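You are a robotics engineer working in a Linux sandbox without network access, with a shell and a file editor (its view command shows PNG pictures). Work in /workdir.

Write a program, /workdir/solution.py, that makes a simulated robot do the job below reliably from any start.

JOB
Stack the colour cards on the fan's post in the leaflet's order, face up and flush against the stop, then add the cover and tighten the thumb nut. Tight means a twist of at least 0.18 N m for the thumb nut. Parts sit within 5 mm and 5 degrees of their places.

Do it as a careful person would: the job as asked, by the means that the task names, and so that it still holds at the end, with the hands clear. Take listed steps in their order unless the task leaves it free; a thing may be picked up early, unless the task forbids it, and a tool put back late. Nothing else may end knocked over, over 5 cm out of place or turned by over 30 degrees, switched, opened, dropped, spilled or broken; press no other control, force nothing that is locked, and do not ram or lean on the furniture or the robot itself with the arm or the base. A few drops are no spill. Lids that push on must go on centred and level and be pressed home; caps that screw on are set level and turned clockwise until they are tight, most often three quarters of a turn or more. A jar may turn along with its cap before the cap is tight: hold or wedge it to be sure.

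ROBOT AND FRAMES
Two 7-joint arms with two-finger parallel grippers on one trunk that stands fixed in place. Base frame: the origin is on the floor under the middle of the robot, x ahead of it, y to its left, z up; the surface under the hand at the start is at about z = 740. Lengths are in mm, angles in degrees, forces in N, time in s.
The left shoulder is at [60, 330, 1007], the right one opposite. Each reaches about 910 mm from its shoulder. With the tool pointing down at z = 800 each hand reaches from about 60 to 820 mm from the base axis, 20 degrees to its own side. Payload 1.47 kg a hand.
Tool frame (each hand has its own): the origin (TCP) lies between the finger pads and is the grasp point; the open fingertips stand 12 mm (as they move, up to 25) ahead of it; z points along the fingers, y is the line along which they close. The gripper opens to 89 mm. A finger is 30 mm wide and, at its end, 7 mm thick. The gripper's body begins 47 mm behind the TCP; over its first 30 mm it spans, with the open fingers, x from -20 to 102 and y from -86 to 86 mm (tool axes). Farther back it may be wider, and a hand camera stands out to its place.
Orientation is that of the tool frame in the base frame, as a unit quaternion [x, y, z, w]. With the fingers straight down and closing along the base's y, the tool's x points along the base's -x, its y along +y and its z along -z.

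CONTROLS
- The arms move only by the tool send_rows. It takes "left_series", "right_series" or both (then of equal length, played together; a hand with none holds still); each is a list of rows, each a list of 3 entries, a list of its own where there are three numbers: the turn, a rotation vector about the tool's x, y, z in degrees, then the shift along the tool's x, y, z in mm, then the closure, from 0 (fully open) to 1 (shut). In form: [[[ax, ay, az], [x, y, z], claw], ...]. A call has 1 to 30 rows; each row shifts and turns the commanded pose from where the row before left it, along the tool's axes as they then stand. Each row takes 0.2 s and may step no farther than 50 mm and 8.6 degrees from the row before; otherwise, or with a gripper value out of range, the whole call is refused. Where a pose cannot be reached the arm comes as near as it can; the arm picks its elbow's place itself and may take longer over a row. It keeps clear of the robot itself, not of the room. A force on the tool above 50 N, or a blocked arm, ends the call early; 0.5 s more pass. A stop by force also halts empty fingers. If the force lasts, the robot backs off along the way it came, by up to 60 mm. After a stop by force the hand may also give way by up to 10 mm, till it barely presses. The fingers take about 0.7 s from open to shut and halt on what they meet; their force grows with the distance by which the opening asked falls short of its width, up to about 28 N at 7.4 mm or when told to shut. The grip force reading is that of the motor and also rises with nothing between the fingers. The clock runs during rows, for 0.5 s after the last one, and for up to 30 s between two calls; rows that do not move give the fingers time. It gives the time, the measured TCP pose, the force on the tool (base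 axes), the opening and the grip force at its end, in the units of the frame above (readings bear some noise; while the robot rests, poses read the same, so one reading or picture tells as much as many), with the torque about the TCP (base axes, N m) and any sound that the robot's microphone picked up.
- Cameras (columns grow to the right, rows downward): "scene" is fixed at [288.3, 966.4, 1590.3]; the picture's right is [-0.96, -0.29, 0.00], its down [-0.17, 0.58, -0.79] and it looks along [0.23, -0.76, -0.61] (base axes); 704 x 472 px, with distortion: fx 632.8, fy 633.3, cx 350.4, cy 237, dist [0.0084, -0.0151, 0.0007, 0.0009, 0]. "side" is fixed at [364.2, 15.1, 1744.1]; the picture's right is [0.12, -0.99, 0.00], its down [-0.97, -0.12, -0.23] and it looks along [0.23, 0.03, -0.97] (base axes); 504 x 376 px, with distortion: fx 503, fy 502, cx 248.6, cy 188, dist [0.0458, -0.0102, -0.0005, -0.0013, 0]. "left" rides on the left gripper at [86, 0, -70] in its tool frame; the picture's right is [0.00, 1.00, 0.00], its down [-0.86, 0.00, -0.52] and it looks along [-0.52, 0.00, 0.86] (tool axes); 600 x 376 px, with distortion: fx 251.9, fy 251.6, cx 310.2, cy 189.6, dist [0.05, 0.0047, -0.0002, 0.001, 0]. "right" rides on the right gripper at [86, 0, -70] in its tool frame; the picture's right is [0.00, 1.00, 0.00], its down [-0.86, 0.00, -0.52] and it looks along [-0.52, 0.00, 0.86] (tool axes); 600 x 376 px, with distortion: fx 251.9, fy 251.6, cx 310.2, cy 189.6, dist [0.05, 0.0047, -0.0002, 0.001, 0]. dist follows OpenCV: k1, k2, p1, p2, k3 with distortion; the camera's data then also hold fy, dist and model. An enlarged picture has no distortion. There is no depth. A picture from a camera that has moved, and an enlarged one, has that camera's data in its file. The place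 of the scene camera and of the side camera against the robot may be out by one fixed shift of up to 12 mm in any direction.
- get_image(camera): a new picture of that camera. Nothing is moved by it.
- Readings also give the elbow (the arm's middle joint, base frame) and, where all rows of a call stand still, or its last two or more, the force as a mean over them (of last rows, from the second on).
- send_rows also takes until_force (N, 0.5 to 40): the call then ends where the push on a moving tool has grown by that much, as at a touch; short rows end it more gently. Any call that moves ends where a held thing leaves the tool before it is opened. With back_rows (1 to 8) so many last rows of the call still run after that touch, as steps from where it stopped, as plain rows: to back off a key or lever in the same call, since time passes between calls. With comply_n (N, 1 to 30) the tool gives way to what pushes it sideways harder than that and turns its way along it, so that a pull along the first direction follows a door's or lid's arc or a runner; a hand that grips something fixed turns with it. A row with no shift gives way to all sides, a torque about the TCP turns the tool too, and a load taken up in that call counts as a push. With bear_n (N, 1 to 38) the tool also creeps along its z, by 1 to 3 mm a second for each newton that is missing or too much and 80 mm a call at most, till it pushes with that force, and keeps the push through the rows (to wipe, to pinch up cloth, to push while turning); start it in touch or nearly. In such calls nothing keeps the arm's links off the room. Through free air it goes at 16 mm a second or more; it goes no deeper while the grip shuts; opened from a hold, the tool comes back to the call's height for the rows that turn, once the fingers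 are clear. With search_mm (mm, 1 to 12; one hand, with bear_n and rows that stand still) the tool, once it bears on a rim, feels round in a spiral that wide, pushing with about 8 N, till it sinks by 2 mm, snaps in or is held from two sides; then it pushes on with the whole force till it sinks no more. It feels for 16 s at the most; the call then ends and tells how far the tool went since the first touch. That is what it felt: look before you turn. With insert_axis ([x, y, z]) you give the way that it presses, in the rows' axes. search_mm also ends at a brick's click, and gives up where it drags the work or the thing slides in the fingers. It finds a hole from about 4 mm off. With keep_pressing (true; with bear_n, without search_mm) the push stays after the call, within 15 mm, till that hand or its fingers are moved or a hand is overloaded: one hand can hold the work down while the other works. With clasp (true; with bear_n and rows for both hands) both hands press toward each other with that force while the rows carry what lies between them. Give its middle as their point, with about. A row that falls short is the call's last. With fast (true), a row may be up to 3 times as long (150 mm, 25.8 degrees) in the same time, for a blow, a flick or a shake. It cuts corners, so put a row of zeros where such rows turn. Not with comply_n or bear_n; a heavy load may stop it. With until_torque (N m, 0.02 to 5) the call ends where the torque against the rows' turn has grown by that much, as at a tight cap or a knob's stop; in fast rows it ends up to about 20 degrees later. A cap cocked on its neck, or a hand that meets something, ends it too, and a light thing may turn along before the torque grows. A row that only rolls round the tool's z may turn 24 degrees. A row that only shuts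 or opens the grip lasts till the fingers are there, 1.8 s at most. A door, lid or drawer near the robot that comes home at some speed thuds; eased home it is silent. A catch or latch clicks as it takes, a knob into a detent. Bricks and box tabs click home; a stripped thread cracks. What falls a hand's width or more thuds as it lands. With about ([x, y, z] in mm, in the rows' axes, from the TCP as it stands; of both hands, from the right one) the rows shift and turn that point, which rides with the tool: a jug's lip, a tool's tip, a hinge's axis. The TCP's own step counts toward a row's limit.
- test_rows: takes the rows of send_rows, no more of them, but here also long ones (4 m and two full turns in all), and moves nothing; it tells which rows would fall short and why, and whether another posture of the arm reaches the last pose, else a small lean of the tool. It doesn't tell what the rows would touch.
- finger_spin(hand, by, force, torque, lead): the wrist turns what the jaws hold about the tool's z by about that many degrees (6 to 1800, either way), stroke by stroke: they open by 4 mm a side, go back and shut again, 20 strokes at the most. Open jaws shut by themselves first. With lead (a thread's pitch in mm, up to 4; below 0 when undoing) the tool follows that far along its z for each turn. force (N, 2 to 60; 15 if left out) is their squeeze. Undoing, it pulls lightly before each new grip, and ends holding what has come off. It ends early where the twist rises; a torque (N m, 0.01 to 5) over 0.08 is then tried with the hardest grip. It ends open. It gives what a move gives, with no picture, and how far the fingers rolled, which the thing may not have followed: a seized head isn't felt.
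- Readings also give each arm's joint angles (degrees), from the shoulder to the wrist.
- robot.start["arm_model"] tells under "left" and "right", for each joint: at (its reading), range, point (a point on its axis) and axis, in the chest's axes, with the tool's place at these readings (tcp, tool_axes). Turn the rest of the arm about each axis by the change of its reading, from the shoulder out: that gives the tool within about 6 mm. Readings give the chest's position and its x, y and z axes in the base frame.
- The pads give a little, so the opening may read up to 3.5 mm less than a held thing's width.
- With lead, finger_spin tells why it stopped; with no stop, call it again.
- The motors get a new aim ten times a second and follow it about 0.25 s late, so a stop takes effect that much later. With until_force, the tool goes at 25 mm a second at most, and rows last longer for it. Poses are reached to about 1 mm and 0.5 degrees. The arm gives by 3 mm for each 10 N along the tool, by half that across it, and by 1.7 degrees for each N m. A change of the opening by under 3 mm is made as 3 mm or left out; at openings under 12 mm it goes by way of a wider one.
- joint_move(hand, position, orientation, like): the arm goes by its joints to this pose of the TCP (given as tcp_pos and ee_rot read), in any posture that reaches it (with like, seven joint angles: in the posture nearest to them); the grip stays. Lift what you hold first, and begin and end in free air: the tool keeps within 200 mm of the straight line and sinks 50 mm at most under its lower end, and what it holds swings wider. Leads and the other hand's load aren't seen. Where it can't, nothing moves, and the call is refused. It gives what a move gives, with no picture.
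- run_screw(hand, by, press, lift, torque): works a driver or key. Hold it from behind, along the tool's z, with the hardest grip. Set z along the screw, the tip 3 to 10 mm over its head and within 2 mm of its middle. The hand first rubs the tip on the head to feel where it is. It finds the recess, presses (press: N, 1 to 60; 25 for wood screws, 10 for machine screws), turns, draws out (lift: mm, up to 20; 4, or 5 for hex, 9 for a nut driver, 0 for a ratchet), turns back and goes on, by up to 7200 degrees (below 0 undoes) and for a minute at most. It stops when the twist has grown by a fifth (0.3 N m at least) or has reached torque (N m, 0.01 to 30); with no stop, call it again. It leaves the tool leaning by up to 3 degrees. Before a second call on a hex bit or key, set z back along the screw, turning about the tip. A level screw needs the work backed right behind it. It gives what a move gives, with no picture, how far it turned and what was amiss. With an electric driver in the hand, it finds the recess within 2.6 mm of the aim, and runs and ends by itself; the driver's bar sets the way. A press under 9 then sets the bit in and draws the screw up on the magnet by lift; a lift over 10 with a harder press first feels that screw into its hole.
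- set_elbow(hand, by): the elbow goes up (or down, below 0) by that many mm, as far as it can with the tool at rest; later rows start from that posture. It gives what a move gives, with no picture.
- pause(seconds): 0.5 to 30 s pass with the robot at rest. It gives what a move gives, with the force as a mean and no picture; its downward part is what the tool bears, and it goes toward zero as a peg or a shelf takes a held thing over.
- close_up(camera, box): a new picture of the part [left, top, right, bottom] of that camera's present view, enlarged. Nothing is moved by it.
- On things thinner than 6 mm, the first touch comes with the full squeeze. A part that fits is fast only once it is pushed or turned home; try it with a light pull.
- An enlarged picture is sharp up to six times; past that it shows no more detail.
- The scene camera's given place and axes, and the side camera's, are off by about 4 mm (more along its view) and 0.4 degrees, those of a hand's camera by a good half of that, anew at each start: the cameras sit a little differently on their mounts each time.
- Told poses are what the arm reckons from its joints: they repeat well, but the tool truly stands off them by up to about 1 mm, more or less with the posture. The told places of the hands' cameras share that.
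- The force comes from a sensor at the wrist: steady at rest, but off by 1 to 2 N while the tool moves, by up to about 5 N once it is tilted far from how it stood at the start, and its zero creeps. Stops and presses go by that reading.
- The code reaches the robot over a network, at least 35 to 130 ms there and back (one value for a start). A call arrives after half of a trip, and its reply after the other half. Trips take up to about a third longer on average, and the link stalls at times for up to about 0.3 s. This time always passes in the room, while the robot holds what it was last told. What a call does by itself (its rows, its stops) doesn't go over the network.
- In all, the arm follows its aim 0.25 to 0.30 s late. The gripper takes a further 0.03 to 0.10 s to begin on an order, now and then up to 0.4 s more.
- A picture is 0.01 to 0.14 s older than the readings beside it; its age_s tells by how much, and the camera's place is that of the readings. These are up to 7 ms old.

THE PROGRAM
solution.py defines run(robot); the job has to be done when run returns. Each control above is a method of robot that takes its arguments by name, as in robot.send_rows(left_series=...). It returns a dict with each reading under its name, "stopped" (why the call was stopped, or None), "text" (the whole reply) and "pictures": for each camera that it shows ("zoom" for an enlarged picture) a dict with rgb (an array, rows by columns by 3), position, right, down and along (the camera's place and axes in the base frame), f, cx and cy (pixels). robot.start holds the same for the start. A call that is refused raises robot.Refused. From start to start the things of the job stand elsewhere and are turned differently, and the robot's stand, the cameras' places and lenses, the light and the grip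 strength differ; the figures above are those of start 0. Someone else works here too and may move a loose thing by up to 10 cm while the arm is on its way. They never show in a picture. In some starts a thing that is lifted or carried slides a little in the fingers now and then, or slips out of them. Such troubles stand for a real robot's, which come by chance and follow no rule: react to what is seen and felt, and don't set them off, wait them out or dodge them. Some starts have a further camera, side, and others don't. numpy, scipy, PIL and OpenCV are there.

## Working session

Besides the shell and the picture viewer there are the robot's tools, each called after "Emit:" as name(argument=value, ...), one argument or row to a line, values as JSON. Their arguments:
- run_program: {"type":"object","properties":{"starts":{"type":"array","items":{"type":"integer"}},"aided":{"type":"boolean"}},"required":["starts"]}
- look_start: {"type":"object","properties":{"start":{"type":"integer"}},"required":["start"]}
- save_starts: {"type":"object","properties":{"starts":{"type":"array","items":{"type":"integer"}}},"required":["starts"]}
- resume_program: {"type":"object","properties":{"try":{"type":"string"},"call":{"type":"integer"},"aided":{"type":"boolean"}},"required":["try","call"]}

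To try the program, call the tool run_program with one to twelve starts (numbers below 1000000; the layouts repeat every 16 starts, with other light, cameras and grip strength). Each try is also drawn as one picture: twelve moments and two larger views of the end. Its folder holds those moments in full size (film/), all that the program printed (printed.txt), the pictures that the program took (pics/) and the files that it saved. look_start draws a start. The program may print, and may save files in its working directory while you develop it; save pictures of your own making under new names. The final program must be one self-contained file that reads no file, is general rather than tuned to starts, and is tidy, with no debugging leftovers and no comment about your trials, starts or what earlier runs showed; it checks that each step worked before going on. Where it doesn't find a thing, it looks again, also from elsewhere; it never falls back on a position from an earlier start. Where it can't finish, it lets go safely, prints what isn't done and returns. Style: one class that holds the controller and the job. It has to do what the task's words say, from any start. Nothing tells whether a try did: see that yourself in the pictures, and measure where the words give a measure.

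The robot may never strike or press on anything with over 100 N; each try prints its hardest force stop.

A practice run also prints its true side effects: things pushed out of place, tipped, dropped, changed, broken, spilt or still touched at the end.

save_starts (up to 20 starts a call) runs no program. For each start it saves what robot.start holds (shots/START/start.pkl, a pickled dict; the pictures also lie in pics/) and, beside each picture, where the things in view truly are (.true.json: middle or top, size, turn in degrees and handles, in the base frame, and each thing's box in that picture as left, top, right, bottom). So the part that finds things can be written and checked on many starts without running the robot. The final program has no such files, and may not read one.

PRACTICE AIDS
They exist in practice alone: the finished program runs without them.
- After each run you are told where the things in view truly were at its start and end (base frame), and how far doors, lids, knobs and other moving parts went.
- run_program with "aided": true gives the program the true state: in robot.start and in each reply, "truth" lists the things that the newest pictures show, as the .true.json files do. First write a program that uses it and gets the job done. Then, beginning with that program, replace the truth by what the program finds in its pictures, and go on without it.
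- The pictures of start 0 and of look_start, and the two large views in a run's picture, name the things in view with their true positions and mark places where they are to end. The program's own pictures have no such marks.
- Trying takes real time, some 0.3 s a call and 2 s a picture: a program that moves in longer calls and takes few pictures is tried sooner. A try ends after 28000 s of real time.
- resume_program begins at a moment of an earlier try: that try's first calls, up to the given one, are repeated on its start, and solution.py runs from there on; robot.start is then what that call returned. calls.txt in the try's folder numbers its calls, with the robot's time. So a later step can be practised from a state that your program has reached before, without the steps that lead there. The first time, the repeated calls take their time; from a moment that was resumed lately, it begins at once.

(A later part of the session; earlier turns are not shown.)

View /workdir/runs/003_start0/film.png

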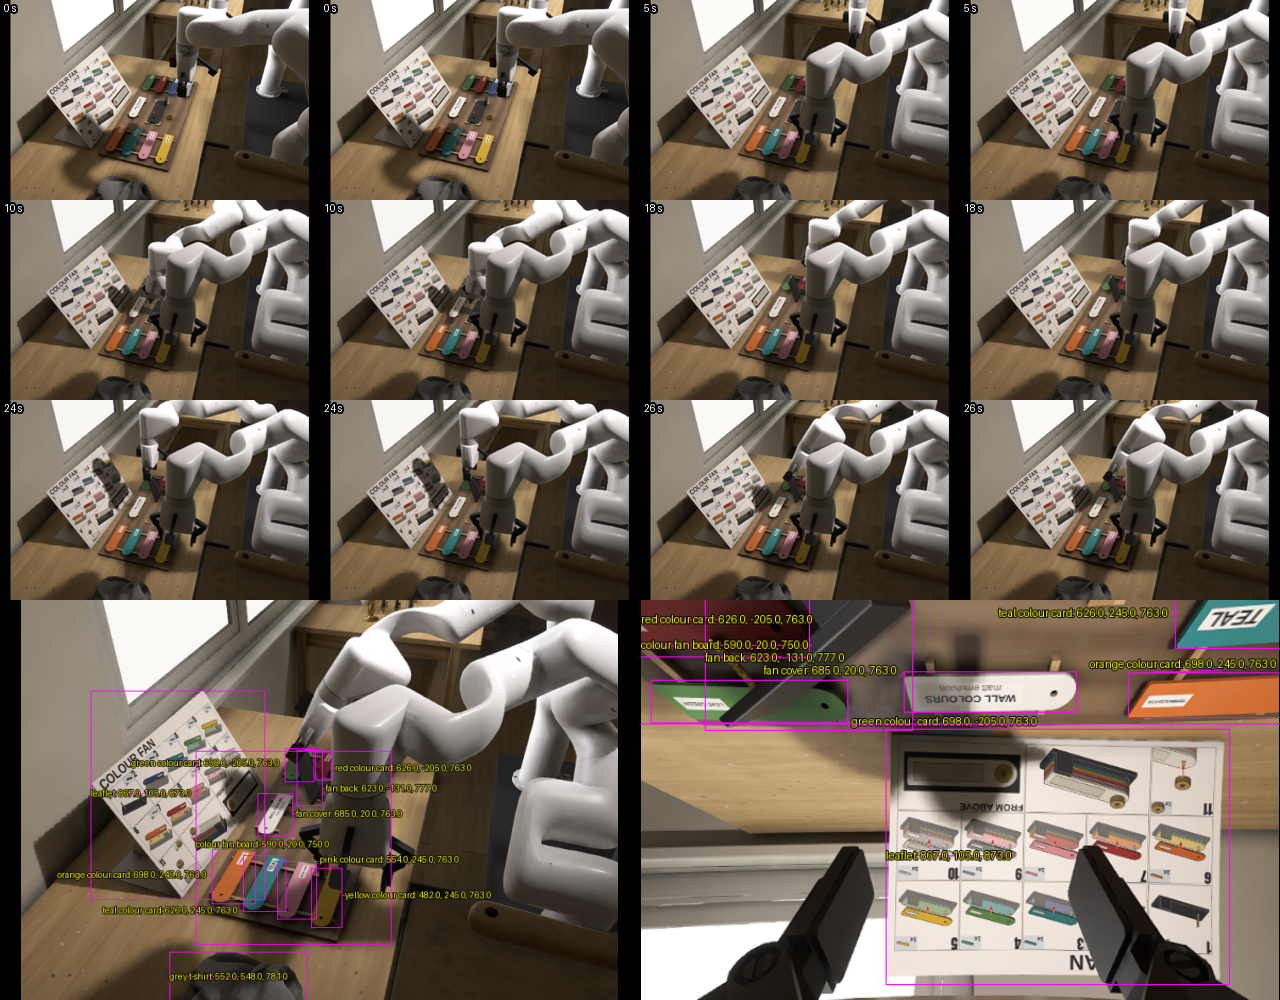

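```bash
cd /workdir; ls -la runs/003_start0 runs/003_start0/pics; cat runs/003_start0/calls.txt | cut -c1-200; head -c 7000 runs/003_start0/printed.txt
```

```text
runs/003_start0:
total 1168
drwxr-xr-x 4 agent agent    4096 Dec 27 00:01 .
drwxr-xr-x 4 agent agent    4096 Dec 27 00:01 ..
-rw-r--r-- 1 agent agent     498 Jan  1  1970 calls.txt
drwxr-xr-x 2 agent agent    4096 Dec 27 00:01 film
-rw-r--r-- 1 agent agent 1153000 Jan  1  1970 film.png
drwxr-xr-x 2 agent agent    4096 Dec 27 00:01 pics
-rw-r--r-- 1 agent agent   13000 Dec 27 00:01 printed.txt
-rw-r--r-- 1 agent agent    2765 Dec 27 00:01 solution.py

runs/003_start0/pics:
total 6432
drwxr-xr-x 2 agent agent   4096 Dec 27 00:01 .
drwxr-xr-x 4 agent agent   4096 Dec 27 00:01 ..
-rw-r--r-- 1 agent agent    269 Jan  1  1970 000_left.json
-rw-r--r-- 1 agent agent 322483 Jan  1  1970 000_left.png
-rw-r--r-- 1 agent agent    270 Jan  1  1970 000_right.json
-rw-r--r-- 1 agent agent 311922 Jan  1  1970 000_right.png
-rw-r--r-- 1 agent agent    274 Jan  1  1970 000_scene.json
-rw-r--r-- 1 agent agent 545840 Jan  1  1970 000_scene.png
-rw-r--r-- 1 agent agent    275 Jan  1  1970 000_side.json
-rw-r--r-- 1 agent agent 242450 Jan  1  1970 000_side.png
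-rw-r--r-- 1 agent agent    196 Jan  1  1970 001_zoom.json
-rw-r--r-- 1 agent agent 585104 Jan  1  1970 001_zoom.png
-rw-r--r-- 1 agent agent    196 Jan  1  1970 002_zoom.json
-rw-r--r-- 1 agent agent 291088 Jan  1  1970 002_zoom.png
-rw-r--r-- 1 agent agent    197 Jan  1  1970 003_zoom.json
-rw-r--r-- 1 agent agent 513404 Jan  1  1970 003_zoom.png
-rw-r--r-- 1 agent agent    196 Jan  1  1970 004_zoom.json
-rw-r--r-- 1 agent agent 197534 Jan  1  1970 004_zoom.png
-rw-r--r-- 1 agent agent    266 Jan  1  1970 008_right.json
-rw-r--r-- 1 agent agent 320343 Jan  1  1970 008_right.png
-rw-r--r-- 1 agent agent    270 Jan  1  1970 011_right.json
-rw-r--r-- 1 agent agent 312987 Jan  1  1970 011_right.png
-rw-r--r-- 1 agent agent    196 Jan  1  1970 012_zoom.json
-rw-r--r-- 1 agent agent 280692 Jan  1  1970 012_zoom.png
-rw-r--r-- 1 agent agent    267 Jan  1  1970 014_right.json
-rw-r--r-- 1 agent agent 311372 Jan  1  1970 014_right.png
-rw-r--r-- 1 agent agent    268 Jan  1  1970 016_right.json
-rw-r--r-- 1 agent agent 300865 Jan  1  1970 016_right.png
-rw-r--r-- 1 agent agent    189 Jan  1  1970 017_zoom.json
-rw-r--r-- 1 agent agent 283038 Jan  1  1970 017_zoom.png
-rw-r--r-- 1 agent agent    270 Jan  1  1970 020_right.json
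-rw-r--r-- 1 agent agent 312573 Jan  1  1970 020_right.png
-rw-r--r-- 1 agent agent    267 Jan  1  1970 022_right.json
-rw-r--r-- 1 agent agent 307387 Jan  1  1970 022_right.png
-rw-r--r-- 1 agent agent    265 Jan  1  1970 026_right.json
-rw-r--r-- 1 agent agent 329385 Jan  1  1970 026_right.png
-rw-r--r-- 1 agent agent    265 Jan  1  1970 028_right.json
-rw-r--r-- 1 agent agent 333174 Jan  1  1970 028_right.png
-rw-r--r-- 1 agent agent    191 Jan  1  1970 029_zoom.json
-rw-r--r-- 1 agent agent 345561 Jan  1  1970 029_zoom.png
1 0.1 s close_up
2 0.3 s close_up
3 0.4 s close_up
4 0.6 s close_up
5 5.2 s joint_move
6 9.0 s send_rows
7 9.1 s get_image
8 10.5 s send_rows
9 10.6 s get_image
10 10.8 s close_up
11 13.0 s send_rows
12 13.2 s get_image
13 14.9 s send_rows
14 15.0 s get_image
15 15.2 s close_up
16 17.6 s send_rows
17 17.8 s get_image
18 18.8 s send_rows
19 18.9 s get_image
20 20.4 s send_rows
21 23.6 s send_rows
22 23.8 s get_image
23 25.4 s send_rows
24 25.5 s get_image
25 25.6 s close_up
26 25.8 s test_rows
## cu
1.86 times; it has an f, cx and cy of its own
{'position': array([ 288.3,  966.4, 1590.3]), 'right': array([-0.9577, -0.2878,  0.    ]), 'down': array([-0.175 ,  0.5825, -0.7938]), 'along': array([ 0.2284, -0.7602, -0.6082]), 'f': 1176.1, 'cx': 659.5, 'cy': 254.5, 'age_s': 0.11, 'rgb': (474, 704, 3)}
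## cu
2.20 times; it has an f, cx and cy of its own
## cu
5.92 times; it has an f, cx and cy of its own
## cu
4.58 times; it has an f, cx and cy of its own
## jm
time: 5.2
left_tcp_pos: [400.0, 399.5, 999.8]
left_ee_rot: [0.706, 0.708, -0.001, 0.001]
left_contact_force: [-0.1, -0.6, 0.3]
left_moment: [0.08, -0.02, 0.0]
left_opening: 88.7
left_grip_force: 0.1
left_joint angles: [-87.6, -54.6, 54.4, 132.3, 41.6, 87.8, 39.6]
left_elbow: [94.0, 106.9, 1201.9]
right_tcp_pos: [368.6, -132.7, 1089.4]
right_ee_rot: [-0.001, 1.0, 0.0, 0.0]
right_contact_force: [-0.1, -0.3, -0.2]
right_moment: [0.05, 0.0, 0.01]
right_opening: 88.7
right_grip_force: 0.1
right_joint angles: [59.6, -23.5, -21.3, 118.0, -8.4, 84.1, -139.2]
right_elbow: [40.2, -402.1, 1295.0]
chest position: [-0.0, -0.0, 1006.9]
chest axes: [[1.0, 0.0, 0.0], [0.0, 1.0, 0.0001], [0.0, -0.0001, 1.0]]
## go right [580, 20, 900]
time: 9.0
left_tcp_pos: [400.0, 399.6, 999.8]
left_ee_rot: [0.707, 0.708, 0.0, 0.001]
left_contact_force: [-0.1, -0.2, 0.0]
left_moment: [0.02, -0.02, 0.0]
left_opening: 88.7
left_grip_force: 0.0
left_joint angles: [-87.6, -54.6, 54.3, 132.3, 41.6, 87.8, 39.5]
left_elbow: [93.2, 106.8, 1202.0]
right_tcp_pos: [579.7, 19.4, 900.5]
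right_ee_rot: [0.706, 0.708, -0.001, 0.001]
right_contact_force: [0.1, 0.1, 0.0]
right_moment: [-0.02, 0.01, -0.01]
right_opening: 88.7
right_grip_force: 0.0
right_joint angles: [52.1, 36.3, -25.1, 80.6, 15.8, 66.6, -65.1]
right_elbow: [208.1, -177.0, 1215.0]
right joints allow a turn about the tool's z of: [260.0, -120.0]
chest position: [-0.0, 0.1, 1006.9]
chest axes: [[1.0, 0.0, 0.0], [0.0, 1.0, 0.0], [0.0, 0.0, 1.0]]
dict_keys(['stopped', 'text', 'time', 'left_tcp_pos', 'left_ee_rot', 'left_contact_force', 'left_moment', 'left_opening', 'left_grip_force', 'left_joint angles', 'left_elbow', 'right_tcp_pos', 'right_ee_rot', 'right_contact_force', 'right_moment', 'right_opening', 'right_grip_force', 'right_joint angles', 'right_elbow', "right joints allow a turn about the tool's z of", 'chest position', 'chest axes', 'pictures']) []
## img
taken
{'position': array([579.8, 105.6, 969.8]), 'right': array([1.    , 0.0024, 0.0016]), 'down': array([ 0.0012, -0.8554,  0.518 ]), 'along': array([ 0.0026, -0.518 , -0.8554]), 'f': 251.9, 'cx': 310.2, 'cy': 189.6, 'fy': 251.6, 'dist': array([ 0.05  ,  0.0047, -0.0002,  0.001 ,  0.    ]), 'model': 'radial', 'age_s': 0.037, 'rgb': (376, 600, 3)}
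## go right [580, 20, 830]
time: 10.5
left_tcp_pos: [400.0, 399.6, 999.8]
left_ee_rot: [0.707, 0.708, 0.0, 0.001]
left_contact_force: [-0.2, -0.3, -0.2]
left_moment: [0.04, -0.04, -0.01]
left_opening: 88.7
left_grip_force: 0.1
left_joint angles: [-87.6, -54.6, 54.3, 132.3, 41.6, 87.8, 39.5]
left_elbow: [93.2, 106.8, 1202.0]
right_tcp_pos: [579.8, 19.8, 830.1]
right_ee_rot: [0.71, 0.705, 0.0, 0.0]
right_contact_force: [0.3, 0.3, 0.1]
right_moment: [-0.05, 0.04, 0.0]
right_opening: 58.0
right_grip_force: 0.0
right_joint angles: [51.0, 40.7, -22.8, 85.1, 17.4, 57.8, -65.7]
right_elbow: [219.0, -166.0, 1196.9]
right joints allow a turn about the tool's z of: [260.0, -140.0]
chest position: [-0.0, 0.1, 1006.9]
chest axes: [[1.0, 0.0, 0.0], [0.0, 1.0, 0.0], [0.0, 0.0, 1.0]]
dict_keys(['stopped', 'text', 'time', 'left_tcp_pos', 'left_ee_rot', 'left_contact_force', 'left_moment', 'left_opening', 'left_grip_force', 'left_joint angles', 'left_elbow', 'right_tcp_pos', 'right_ee_rot', 'right_contact_force', 'right_moment', 'right_opening', 'right_grip_force', 'right_joint angles', 'right_elbow', "right joints allow a turn about the tool's z of", 'chest position', 'chest axes', 'pictures']) []
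{'position': array([580.7, 105.7, 899.5]), 'right': array([ 1.    , -0.0069,  0.0011]), 'down': array([-0.0064, -0.8556,  0.5175]), 'along': array([-0.0026, -0.5175, -0.8557]), 'f': 685.4, 'cx': 300.6, 'cy': 348.2, 'age_s': 0.054, 'rgb': (377, 600, 3)}
## go right [580, -70, 840]
time: 13.0
left_tcp_pos: [400.0, 399.7, 999.8]
left_ee_rot: [0.706, 0.708, 0.0, 0.001]
left_contact_force: [0.3, -0.2, 0.3]
left_moment: [0.02, 0.04, 0.0]
left_opening: 88.7
left_grip_force: 0.1
left_joint angles: [-87.6, -54.6, 54.3, 132.3, 41.6, 87.8, 39.5]
left_elbow: [93.2, 106.8, 1202.0]
right_tcp_pos: [580.2, -69.1, 838.7]
right_ee_rot: [0.706, 0.708, -0.001, 0.0]
right_contact_force: [-0.1, -0.1, 0.0]
right_moment: [0.0, -0.02, 0.01]
right_opening: 58.0
right_grip_force: 0.0
right_joint angles: [49.0, 32.1, -26.5, 98.4, 17.1, 53.5, -74.3]
right_elbow: [206.1, -198.0, 1229.9]
right joints allow a turn about the tool's z of: [270.0, -110.0]
chest position: [-0.0, 0.1, 1006.9]
chest axes: [[1.0, 0.0, 0.0], [0.0, 1.0, 0.0], [0.0, 0.0, 1.0]]
dict_keys(['stopped', 'text', 'time', 'left_tcp_pos', 'left_ee_rot', 'left_contact_force', 'left_moment', 'left_opening', 'left_grip_force', 'left_joint angles', 'left_elbow', 'right_tcp_pos', 'right_ee_rot', 'right_contact_force', 'right_moment', 'right_opening', 'right_grip_force', 'right_joint angles', 'right_elbow', "right joints allow a turn about the tool's z of", 'chest position', 'chest axes', 'pictures']) []
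## go right [512, 49, 800]
time: 14.9
left_tcp_pos: [399.9, 399.7, 999.8]
left_ee_rot: [0.706, 0.708, 0.0, 0.001]
left_contact_force: [-0.2, 0.3, 0.2]
left_moment: [-0.04, -0.03, 0.0]
left_opening: 88.7
left_grip_force: 0.1
left_joint angles: [-87.6, -54.6, 54.3, 132.3, 41.6, 87.8, 39.5]
left_elbow: [93.2, 106.8, 1202.0]
right_tcp_pos: [512.1, 49.9, 800.8]
right_ee_rot: [0.706, 0.708, 0.0, -0.001]
right_contact_force: [-0.5, 0.3, -0.6]
right_moment: [0.01, -0.05, 0.0]
right_opening: 58.0
right_grip_force: 0.1
right_joint angles: [59.4, 36.7, -23.0, 97.3, 18.0, 49.7, -61.4]
right_elbow: [186.9, -156.0, 1212.9]
right joints allow a turn about the tool's z of: [260.0, -150.0]
chest position: [-0.0, 0.2, 1006.9]
chest axes: [[1.0, 0.0, 0.0], [0.0, 1.0, -0.0001], [0.0, 0.0001, 1.0]]
dict_keys(['stopped', 'text', 'time', 'left_tcp_pos', 'left_ee_rot', 'left_contact_force', 'left_moment', 'left_opening', 'left_grip_force', 'left_joint angles', 'left_elbow', 'right_tcp_pos', 'right_ee_rot', 'right_contact_force', 'right_moment', 'right_opening', 'right_grip_force', 'right_joint angles', 'right_elbow', "right joints allow a turn about the tool's z of", 'chest position', 'chest axes', 'pictures']) []
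## go right [554, -205, 850]
time: 17.6
left_tcp_pos: [399.9, 399.7, 999.8]
left_ee_rot: [0.706, 0.708, 0.0, 0.001]
left_contact_force: [-0.1, 0.1, -0.3]
left_moment: [-0.02, -0.01, 0.0]
left_opening: 88.7
left_grip_force: 0.0
left_joint angles: [-87.6, -54.5, 54.3, 132.3, 41.6, 87.8, 39.5]
left_elbow: [93.1, 108.0, 1202.1]
right_tcp_pos: [552.7, -205.6, 849.4]
right_ee_rot: [0.706, 0.708, 0.001, -0
```

```bash
cd /workdir; cat > tmp/mont.py <<'EOF'
import cv2,numpy as np,sys
def mont(files,out,cols=2,scale=1.0):
    ims=[cv2.imread(f) for f in files]
    ims=[cv2.resize(i,None,fx=scale,fy=scale,interpolation=cv2.INTER_CUBIC if scale>1 else cv2.INTER_AREA) for i in ims]
    H=max(i.shape[0] for i in ims);W=max(i.shape[1] for i in ims)
    rows=(len(ims)+cols-1)//cols
    M=np.zeros((H*rows,W*cols,3),np.uint8)
    for k,(i,f) in enumerate(zip(ims,files)):
        i=i.copy();cv2.putText(i,'/'.join(f.split('/')[-3:]).replace('pics/',''),(3,14),0,0.45,(0,255,255),1)
        M[k//cols*H:k//cols*H+i.shape[0],k%cols*W:k%cols*W+i.shape[1]]=i
    cv2.imwrite(out,M)
if __name__=='__main__':
    mont(sys.argv[4:],sys.argv[1],int(sys.argv[2]),float(sys.argv[3]))
EOF
P=runs/003_start0/pics; python3 tmp/mont.py tmp/a.png 2 1.3 $P/001_zoom.png $P/003_zoom.png $P/004_zoom.png $P/029_zoom.png;  python3 tmp/mont.py tmp/b.png 3 1.1 $P/008_right.png $P/011_right.png $P/012_zoom.png $P/014_right.png $P/016_right.png $P/017_zoom.png $P/020_right.png $P/022_right.png $P/026_right.png
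```

```text
(no output)
```

View /workdir/tmp/a.png

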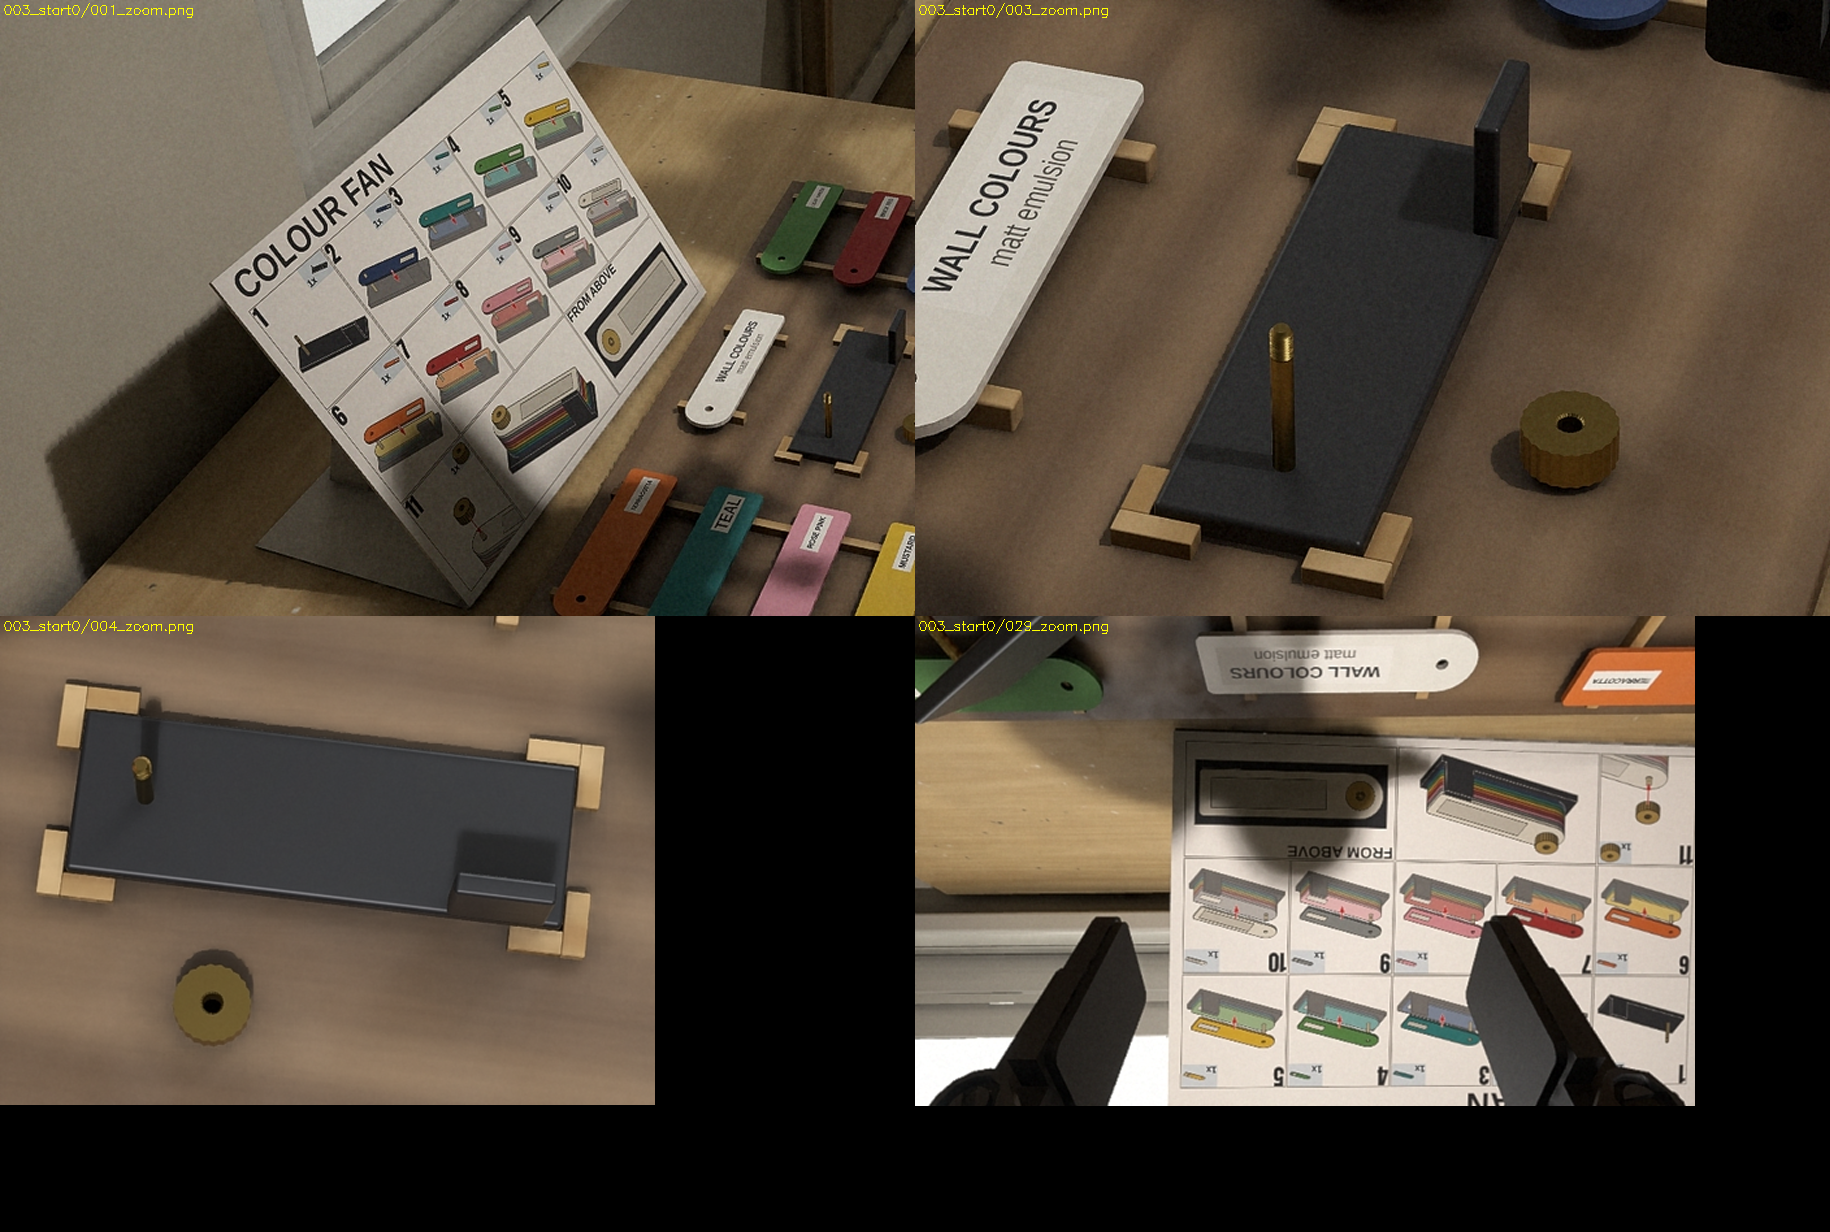

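View /workdir/tmp/b.png

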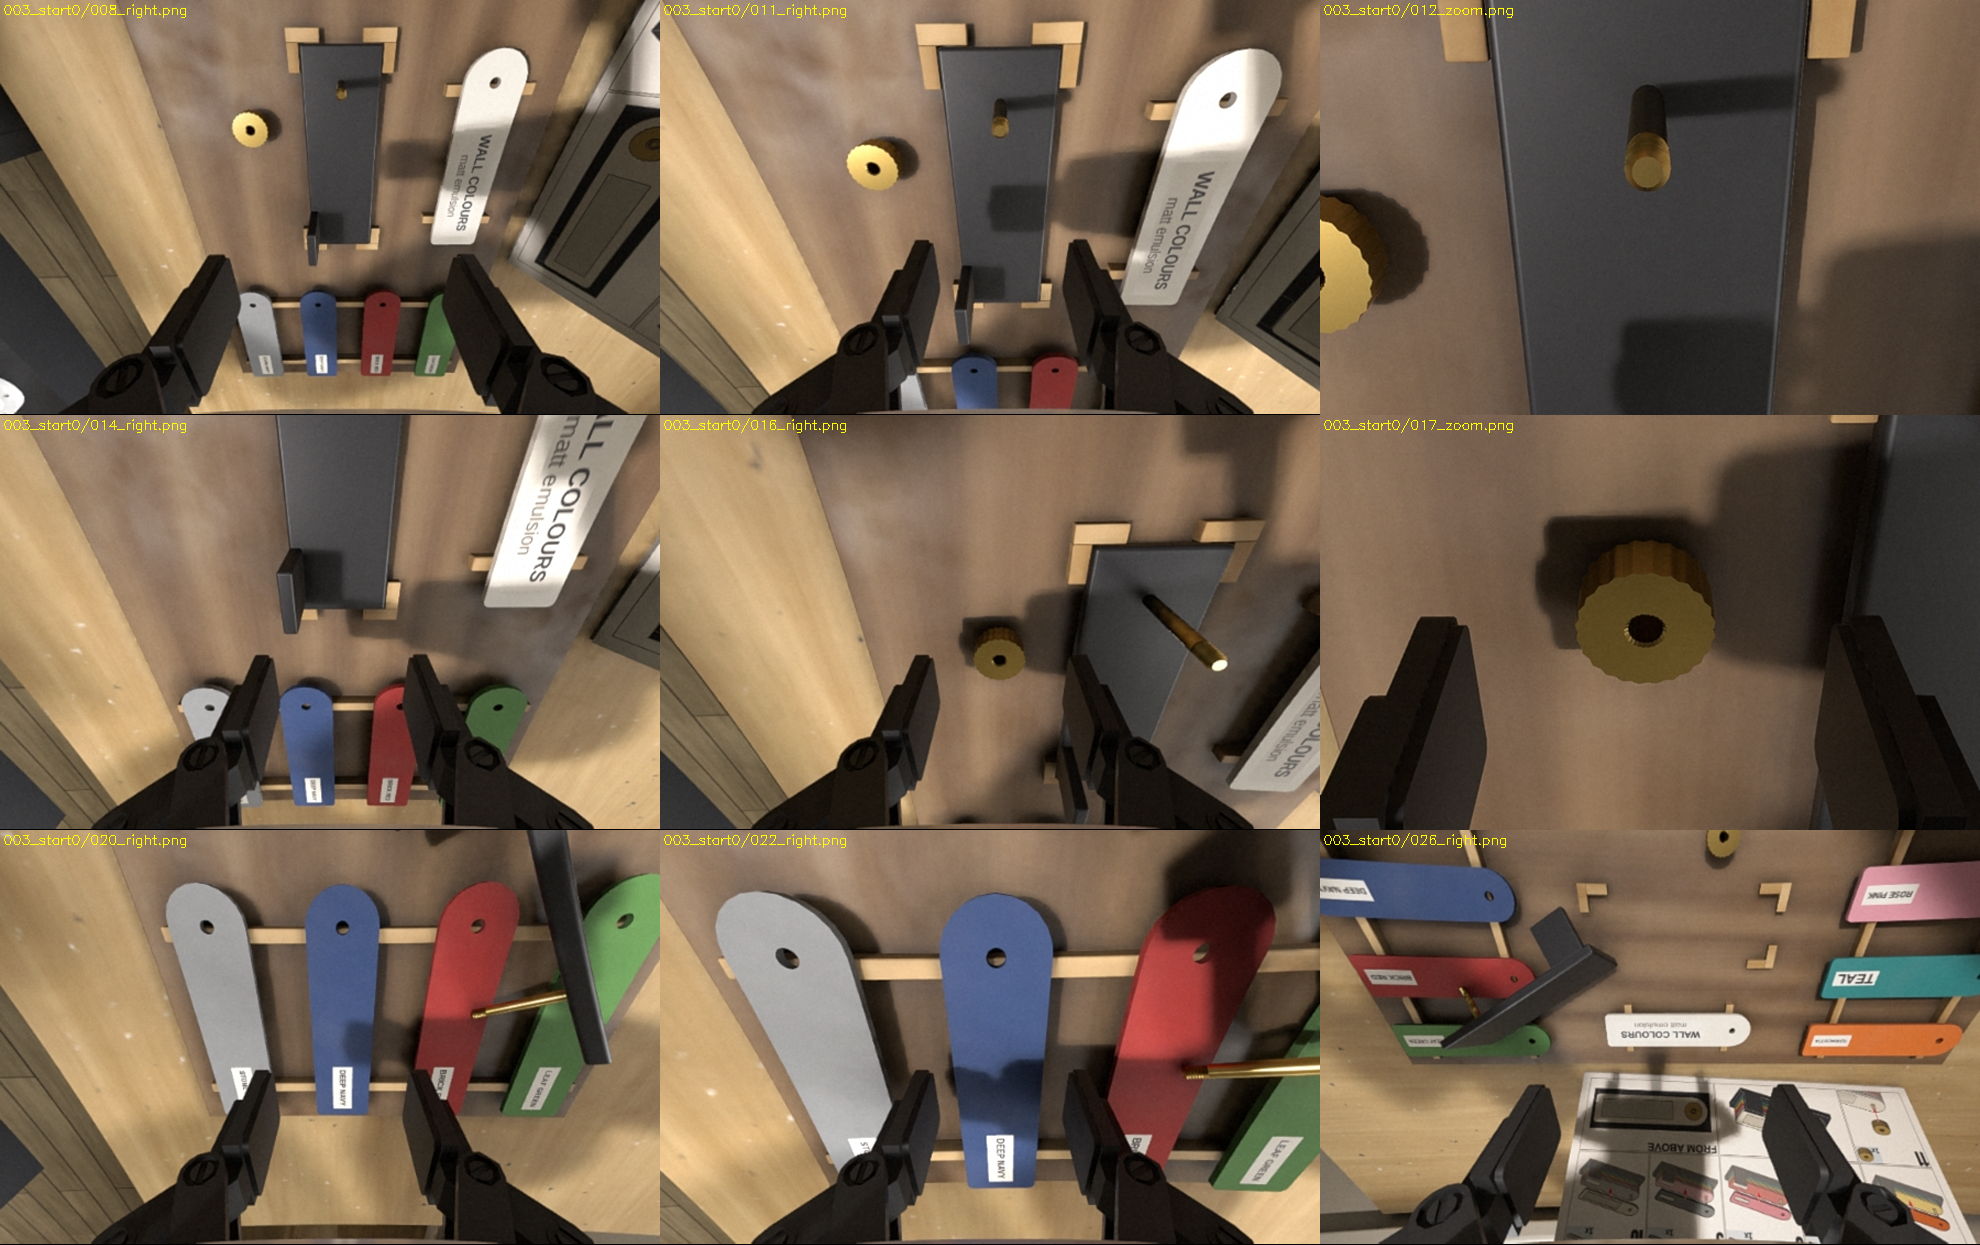

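```bash
cd /workdir; mkdir -p dev; cat > dev/base0.py <<'EOF'
import numpy as np, cv2, pickle
from scipy.spatial.transform import Rotation as Rot

def down(yaw):
    a=np.radians(yaw)
    x=np.array([np.cos(a),np.sin(a),0]); z=np.array([0,0,-1.0])
    return np.column_stack([x,np.cross(z,x),z])
def rot(ax,d): return Rot.from_euler(ax,d,degrees=True).as_matrix()
def claw(mm): return float(np.clip((88.7-mm)/87.7,0,1))
class B:
    def __init__(s,robot):
        s.r=robot; s.st=robot.start; s.c={'left':0,'right':0}
        s.truth={t['name']:t for t in robot.start.get('truth',[])}
    def pose(s,h): return np.array(s.st[h+'_tcp_pos']),Rot.from_quat(s.st[h+'_ee_rot']).as_matrix()
    def show(s,tag,h,r):
        if h+'_tcp_pos' in r: s.st=r
        extra=[l for l in r['text'].split('\n') if not l.startswith(('left_','right_','chest','time','left joints','right joints','truth'))]
        p,R=s.pose(h)
        print('%6.1f %-12s'%(s.st['time'],tag),h[0],p,'yaw %.1f'%np.degrees(np.arctan2(R[1,0],R[0,0])),'F',s.st[h+'_contact_force'],'M',s.st[h+'_moment'],'op',s.st[h+'_opening'],s.st[h+'_grip_force'],r['stopped'] or '',extra or '')
        return r
    def rows(s,h,p,R,step=30):
        p0,R0=s.pose(h)
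        rv=Rot.from_matrix(R0.T@R).as_rotvec(degrees=True)
        n=int(max(1,np.ceil(np.linalg.norm(p-p0)/step),np.ceil(np.linalg.norm(rv)/8)))
        out=[];Rc=R0
        for i in range(n):
            out.append([list(rv/n),list(Rc.T@(p-p0)/n),s.c[h]])
            Rc=Rc@Rot.from_rotvec(rv/n,degrees=True).as_matrix()
        return out
    def go(s,h,p,R=None,step=30,still=0,**k):
        R=s.pose(h)[1] if R is None else R
        rows=s.rows(h,np.array(p,float),R,step)+[[[0,0,0],[0,0,0],s.c[h]]]*still
        return s.show('go %s'%np.round(p,1),h,s.r.send_rows(**{h+'_series':rows},**k))
    def send(s,h,rows,tag='rows',**k):
        return s.show(tag,h,s.r.send_rows(**{h+'_series':[[list(map(float,a)),list(map(float,b)),s.c[h]] for a,b in rows]},**k))
    def grip(s,h,mm,n=2):
        s.c[h]=claw(mm); return s.send(h,[([0,0,0],[0,0,0])]*n,'grip %s'%mm)
    def roll(s,h,deg):
        n=int(np.ceil(abs(deg)/23)); return s.send(h,[([0,0,deg/n],[0,0,0])]*n,'roll')
    def pic(s,h,box=None):
        r=s.r.get_image(camera=h) if box is None else s.r.close_up(camera=h,box=box)
        for t in r.get('truth',[]): s.truth[t['name']]=t
        return r
    def tr(s,*names):
        for n in names:
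            for k,t in s.truth.items():
                if n in k: print('      truth',k,t.get('centre'),t.get('yaw'),t.get('tilt'),t.get('foot_top_z'))
EOF
cat > dev/e1.py <<'EOF'
def run(robot):
    b=B(robot); h='right'
    b.roll('left',-270); print(b.st['left_joint angles'])
    b.go('left',[380,420,1000],down(90)); print(b.st['left_joint angles'],b.st['left_elbow'])
    b.roll(h,90)
    b.go(h,[500,-40,900],down(90),step=45)
    for i in range(3): b.send(h,[([0,0,0],[0,0,0])],'still')
    for i in range(4): b.send(h,[([0,0,0],[0.3,0,0])],'0.3')
    for p in [(735,-30),(735,20),(748,-105),(630,120),(630,100),(770,-330),(785,-330),(700,-30),(720,-30)]:
        r=robot.test_rows(right_series=b.rows(h,np.array([*p,782.]),down(90),step=50)); print(p,r['text'])
    for op in (88,56,38,25):
        b.grip(h,op)
        b.go(h,[480,-40,785],down(90))
        b.go(h,[480,-40,760],down(90),step=1.0,until_force=3)
        b.send(h,[([0,0,0],[0,0,0])]*3,'still')
        b.send(h,[([0,0,0],[0,0,0.5])]*1+[([0,0,0],[0,0,0])]*2,'+0.5')
        b.send(h,[([0,0,0],[0,0,0.5])]*1+[([0,0,0],[0,0,0])]*2,'+0.5')
        b.go(h,[480,-40,800],down(90))
    b.go(h,[480,-40,860],down(90))
    b.grip(h,56)
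    b.go(h,[554,-195,860],down(90))
    b.go(h,[554,-195,781],down(90),step=15,still=1)
    b.pic(h)
    b.grip(h,32,3)
    b.pic(h); b.tr('blue')
    b.go(h,[554,-195,850],down(90))
    b.pic(h); b.tr('blue')
    b.go(h,[580,30,850],down(90),still=1)
    b.go(h,[580,30,833],down(90),still=1)
    b.pic(h); b.pic(h,[260,40,360,140]); b.tr('blue')
    b.go(h,[580,30,820],down(90),step=1,until_force=2)
    b.pic(h); b.tr('blue','back')
    b.go(h,[580,30,770],down(90),step=2,until_force=2)
    b.pic(h); b.tr('blue','back')
    b.grip(h,54,3)
    b.pic(h); b.tr('blue','back')
    b.go(h,[580,30,860],down(90))
    b.pic(h); b.tr('blue','back')
EOF
cat dev/base0.py dev/e1.py > solution.py
```

```text
(no output)
```

Emit:
run_program(
  starts=[0],
  aided=true,
)

```text
start 0: the program ran to its end; ended at 84 s after 69 calls; force stops 0; side effects: none; picture: runs/004_start0/film.png
truly, at the start (base frame, mm): blue colour card middle [554.0, -205.0, 763.0], turned -90.0 degrees; teal colour card middle [626.0, 245.0, 763.0], turned -90.0 degrees; green colour card middle [698.0, -205.0, 763.0], turned -90.0 degrees; yellow colour card middle [482.0, 245.0, 763.0], turned -90.0 degrees; orange colour card middle [698.0, 245.0, 763.0], turned -90.0 degrees; red colour card middle [626.0, -205.0, 763.0], turned -90.0 degrees; pink colour card middle [554.0, 245.0, 763.0], turned -90.0 degrees; grey colour card middle [482.0, -205.0, 763.0], turned -90.0 degrees; fan cover middle [685.0, 20.0, 763.0], turned -90.0 degrees; thumb nut middle [512.0, 49.0, 759.0], turned -96.0 degrees; fan back middle [580.0, 20.0, 779.0], turned -90.0 degrees; colour fan board middle [590.0, 20.0, 750.0], turned -90.0 degrees
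truly, at the end (base frame, mm): blue colour card middle [580.0, 21.0, 763.0], turned -90.0 degrees; teal colour card middle [626.0, 245.0, 763.0], turned -90.0 degrees; green colour card middle [698.0, -205.0, 763.0], turned -90.0 degrees; yellow colour card middle [482.0, 245.0, 763.0], turned -90.0 degrees; orange colour card middle [698.0, 245.0, 763.0], turned -90.0 degrees; red colour card middle [626.0, -205.0, 763.0], turned -90.0 degrees; pink colour card middle [554.0, 245.0, 763.0], turned -90.0 degrees; grey colour card middle [482.0, -205.0, 763.0], turned -90.0 degrees; fan cover middle [685.0, 20.0, 763.0], turned -90.0 degrees; thumb nut middle [512.0, 49.0, 759.0], turned -96.0 degrees; fan back middle [580.0, 21.0, 779.0], turned -90.0 degrees; colour fan board middle [590.0, 20.0, 750.0], turned -90.0 degrees; leaflet middle [867.0, 105.0, 873.0], turned -93.0 degrees; grey t-shirt middle [552.0, 548.0, 781.0], its own corners (two of the hem, then the upper outer ends) [[684.0, 547.0, 743.0], [537.0, 524.0, 742.0], [649.0, 653.0, 741.0], [637.0, 482.0, 741.0]], the middle of its top edge [423.0, 573.0, 747.0], 13% lying open
98.8] yaw 90.1 F [-0.7, 0.0, -0.1] M [-0.02, -0.09, 0.01] op 24.0 0.0  
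  59.5 go [480 -40 860] r [479.6 -39.7 860.5] yaw 90.0 F [-0.3, -0.1, -0.2] M [0.01, -0.04, 0.0] op 24.0 0.0  
  61.0 grip 56      r [479.8 -39.5 860.6] yaw 89.8 F [-0.2, 0.0, 0.4] M [0.0, -0.03, 0.0] op 55.9 0.0  
  62.8 go [ 554 -195  860] r [ 553.8 -194.3  860.3] yaw 89.8 F [-0.3, -0.4, 0.4] M [0.05, -0.03, 0.0] op 55.9 0.0  
  64.9 go [ 554 -195  781] r [ 553.8 -195.9  780.7] yaw 90.2 F [-0.1, 0.0, 0.2] M [0.0, -0.01, 0.0] op 55.9 0.0  
  67.1 grip 32      r [ 553.5 -195.1  781.3] yaw 90.1 F [-0.3, 0.1, 0.4] M [0.0, -0.03, 0.0] op 40.0 27.6  
      truth blue colour card [554.0, -205.0, 763.0] -90.0 0 [761.0, 765.0]
  68.5 go [ 554 -195  850] r [ 553.7 -196.4  849.6] yaw 90.2 F [0.0, 0.1, -0.1] M [-0.02, 0.0, -0.01] op 40.0 27.8  
      truth blue colour card [554.0, -205.0, 831.0] -90.0 1 [828.0, 834.0]
  71.0 go [580  30 850] r [581.1  30.6 849.6] yaw 90.0 F [-0.3, -0.2, 0.2] M [0.03, -0.03, 0.0] op 40.0 27.6  
  72.1 go [580  30 833] r [579.6  30.1 832.6] yaw 90.0 F [0.1, 0.1, 0.1] M [-0.01, 0.02, 0.0] op 40.0 27.0  
      truth blue colour card [580.0, 21.0, 815.0] -90.0 0 [812.0, 817.0]
  75.6 go [580  30 820] r [579.6  30.2 819.9] yaw 90.0 F [-0.1, 0.0, 0.3] M [0.01, -0.01, 0.0] op 40.0 27.9  
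      truth blue colour card [580.0, 21.0, 802.0] -90.0 0 [799.0, 804.0]
      truth fan back [580.0, 20.0, 779.0] -90.0 0 [752.0, 807.0]
  80.3 go [580  30 770] r [580.3  30.3 785.2] yaw 90.0 F [-0.2, -0.4, 1.3] M [0.07, -0.01, 0.0] op 40.0 27.6 stopped in row 20 (right hand): the force on the tool changed by as much as was asked; the commanded pose now lies on the row's line, as far along as the tool got ["stopped in row 20 (right hand): the force on the tool changed by as much as was asked; the commanded pose now lies on the row's line, as far along as the tool got"]
      truth blue colour card [580.0, 21.0, 767.0] -90.0 0 [765.0, 770.0]
      truth fan back [580.0, 21.0, 779.0] -90.0 0 [752.0, 807.0]
  82.1 grip 54      r [579.1  29.9 785.2] yaw 90.0 F [-0.5, -0.3, 0.3] M [0.04, -0.05, 0.0] op 53.6 0.1  
      truth blue colour card [580.0, 21.0, 763.0] -90.0 0 [761.0, 765.0]
      truth fan back [580.0, 21.0, 779.0] -90.0 0 [752.0, 807.0]
  83.5 go [580  30 860] r [580.6  29.5 859.9] yaw 90.0 F [-0.5, 0.0, 0.3] M [0.0, -0.06, 0.0] op 53.6 0.1  
      truth blue colour card [580.0, 21.0, 763.0] -90.0 0 [761.0, 765.0]
      truth fan back [580.0, 21.0, 779.0] -90.0 0 [752.0, 807.0]
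```

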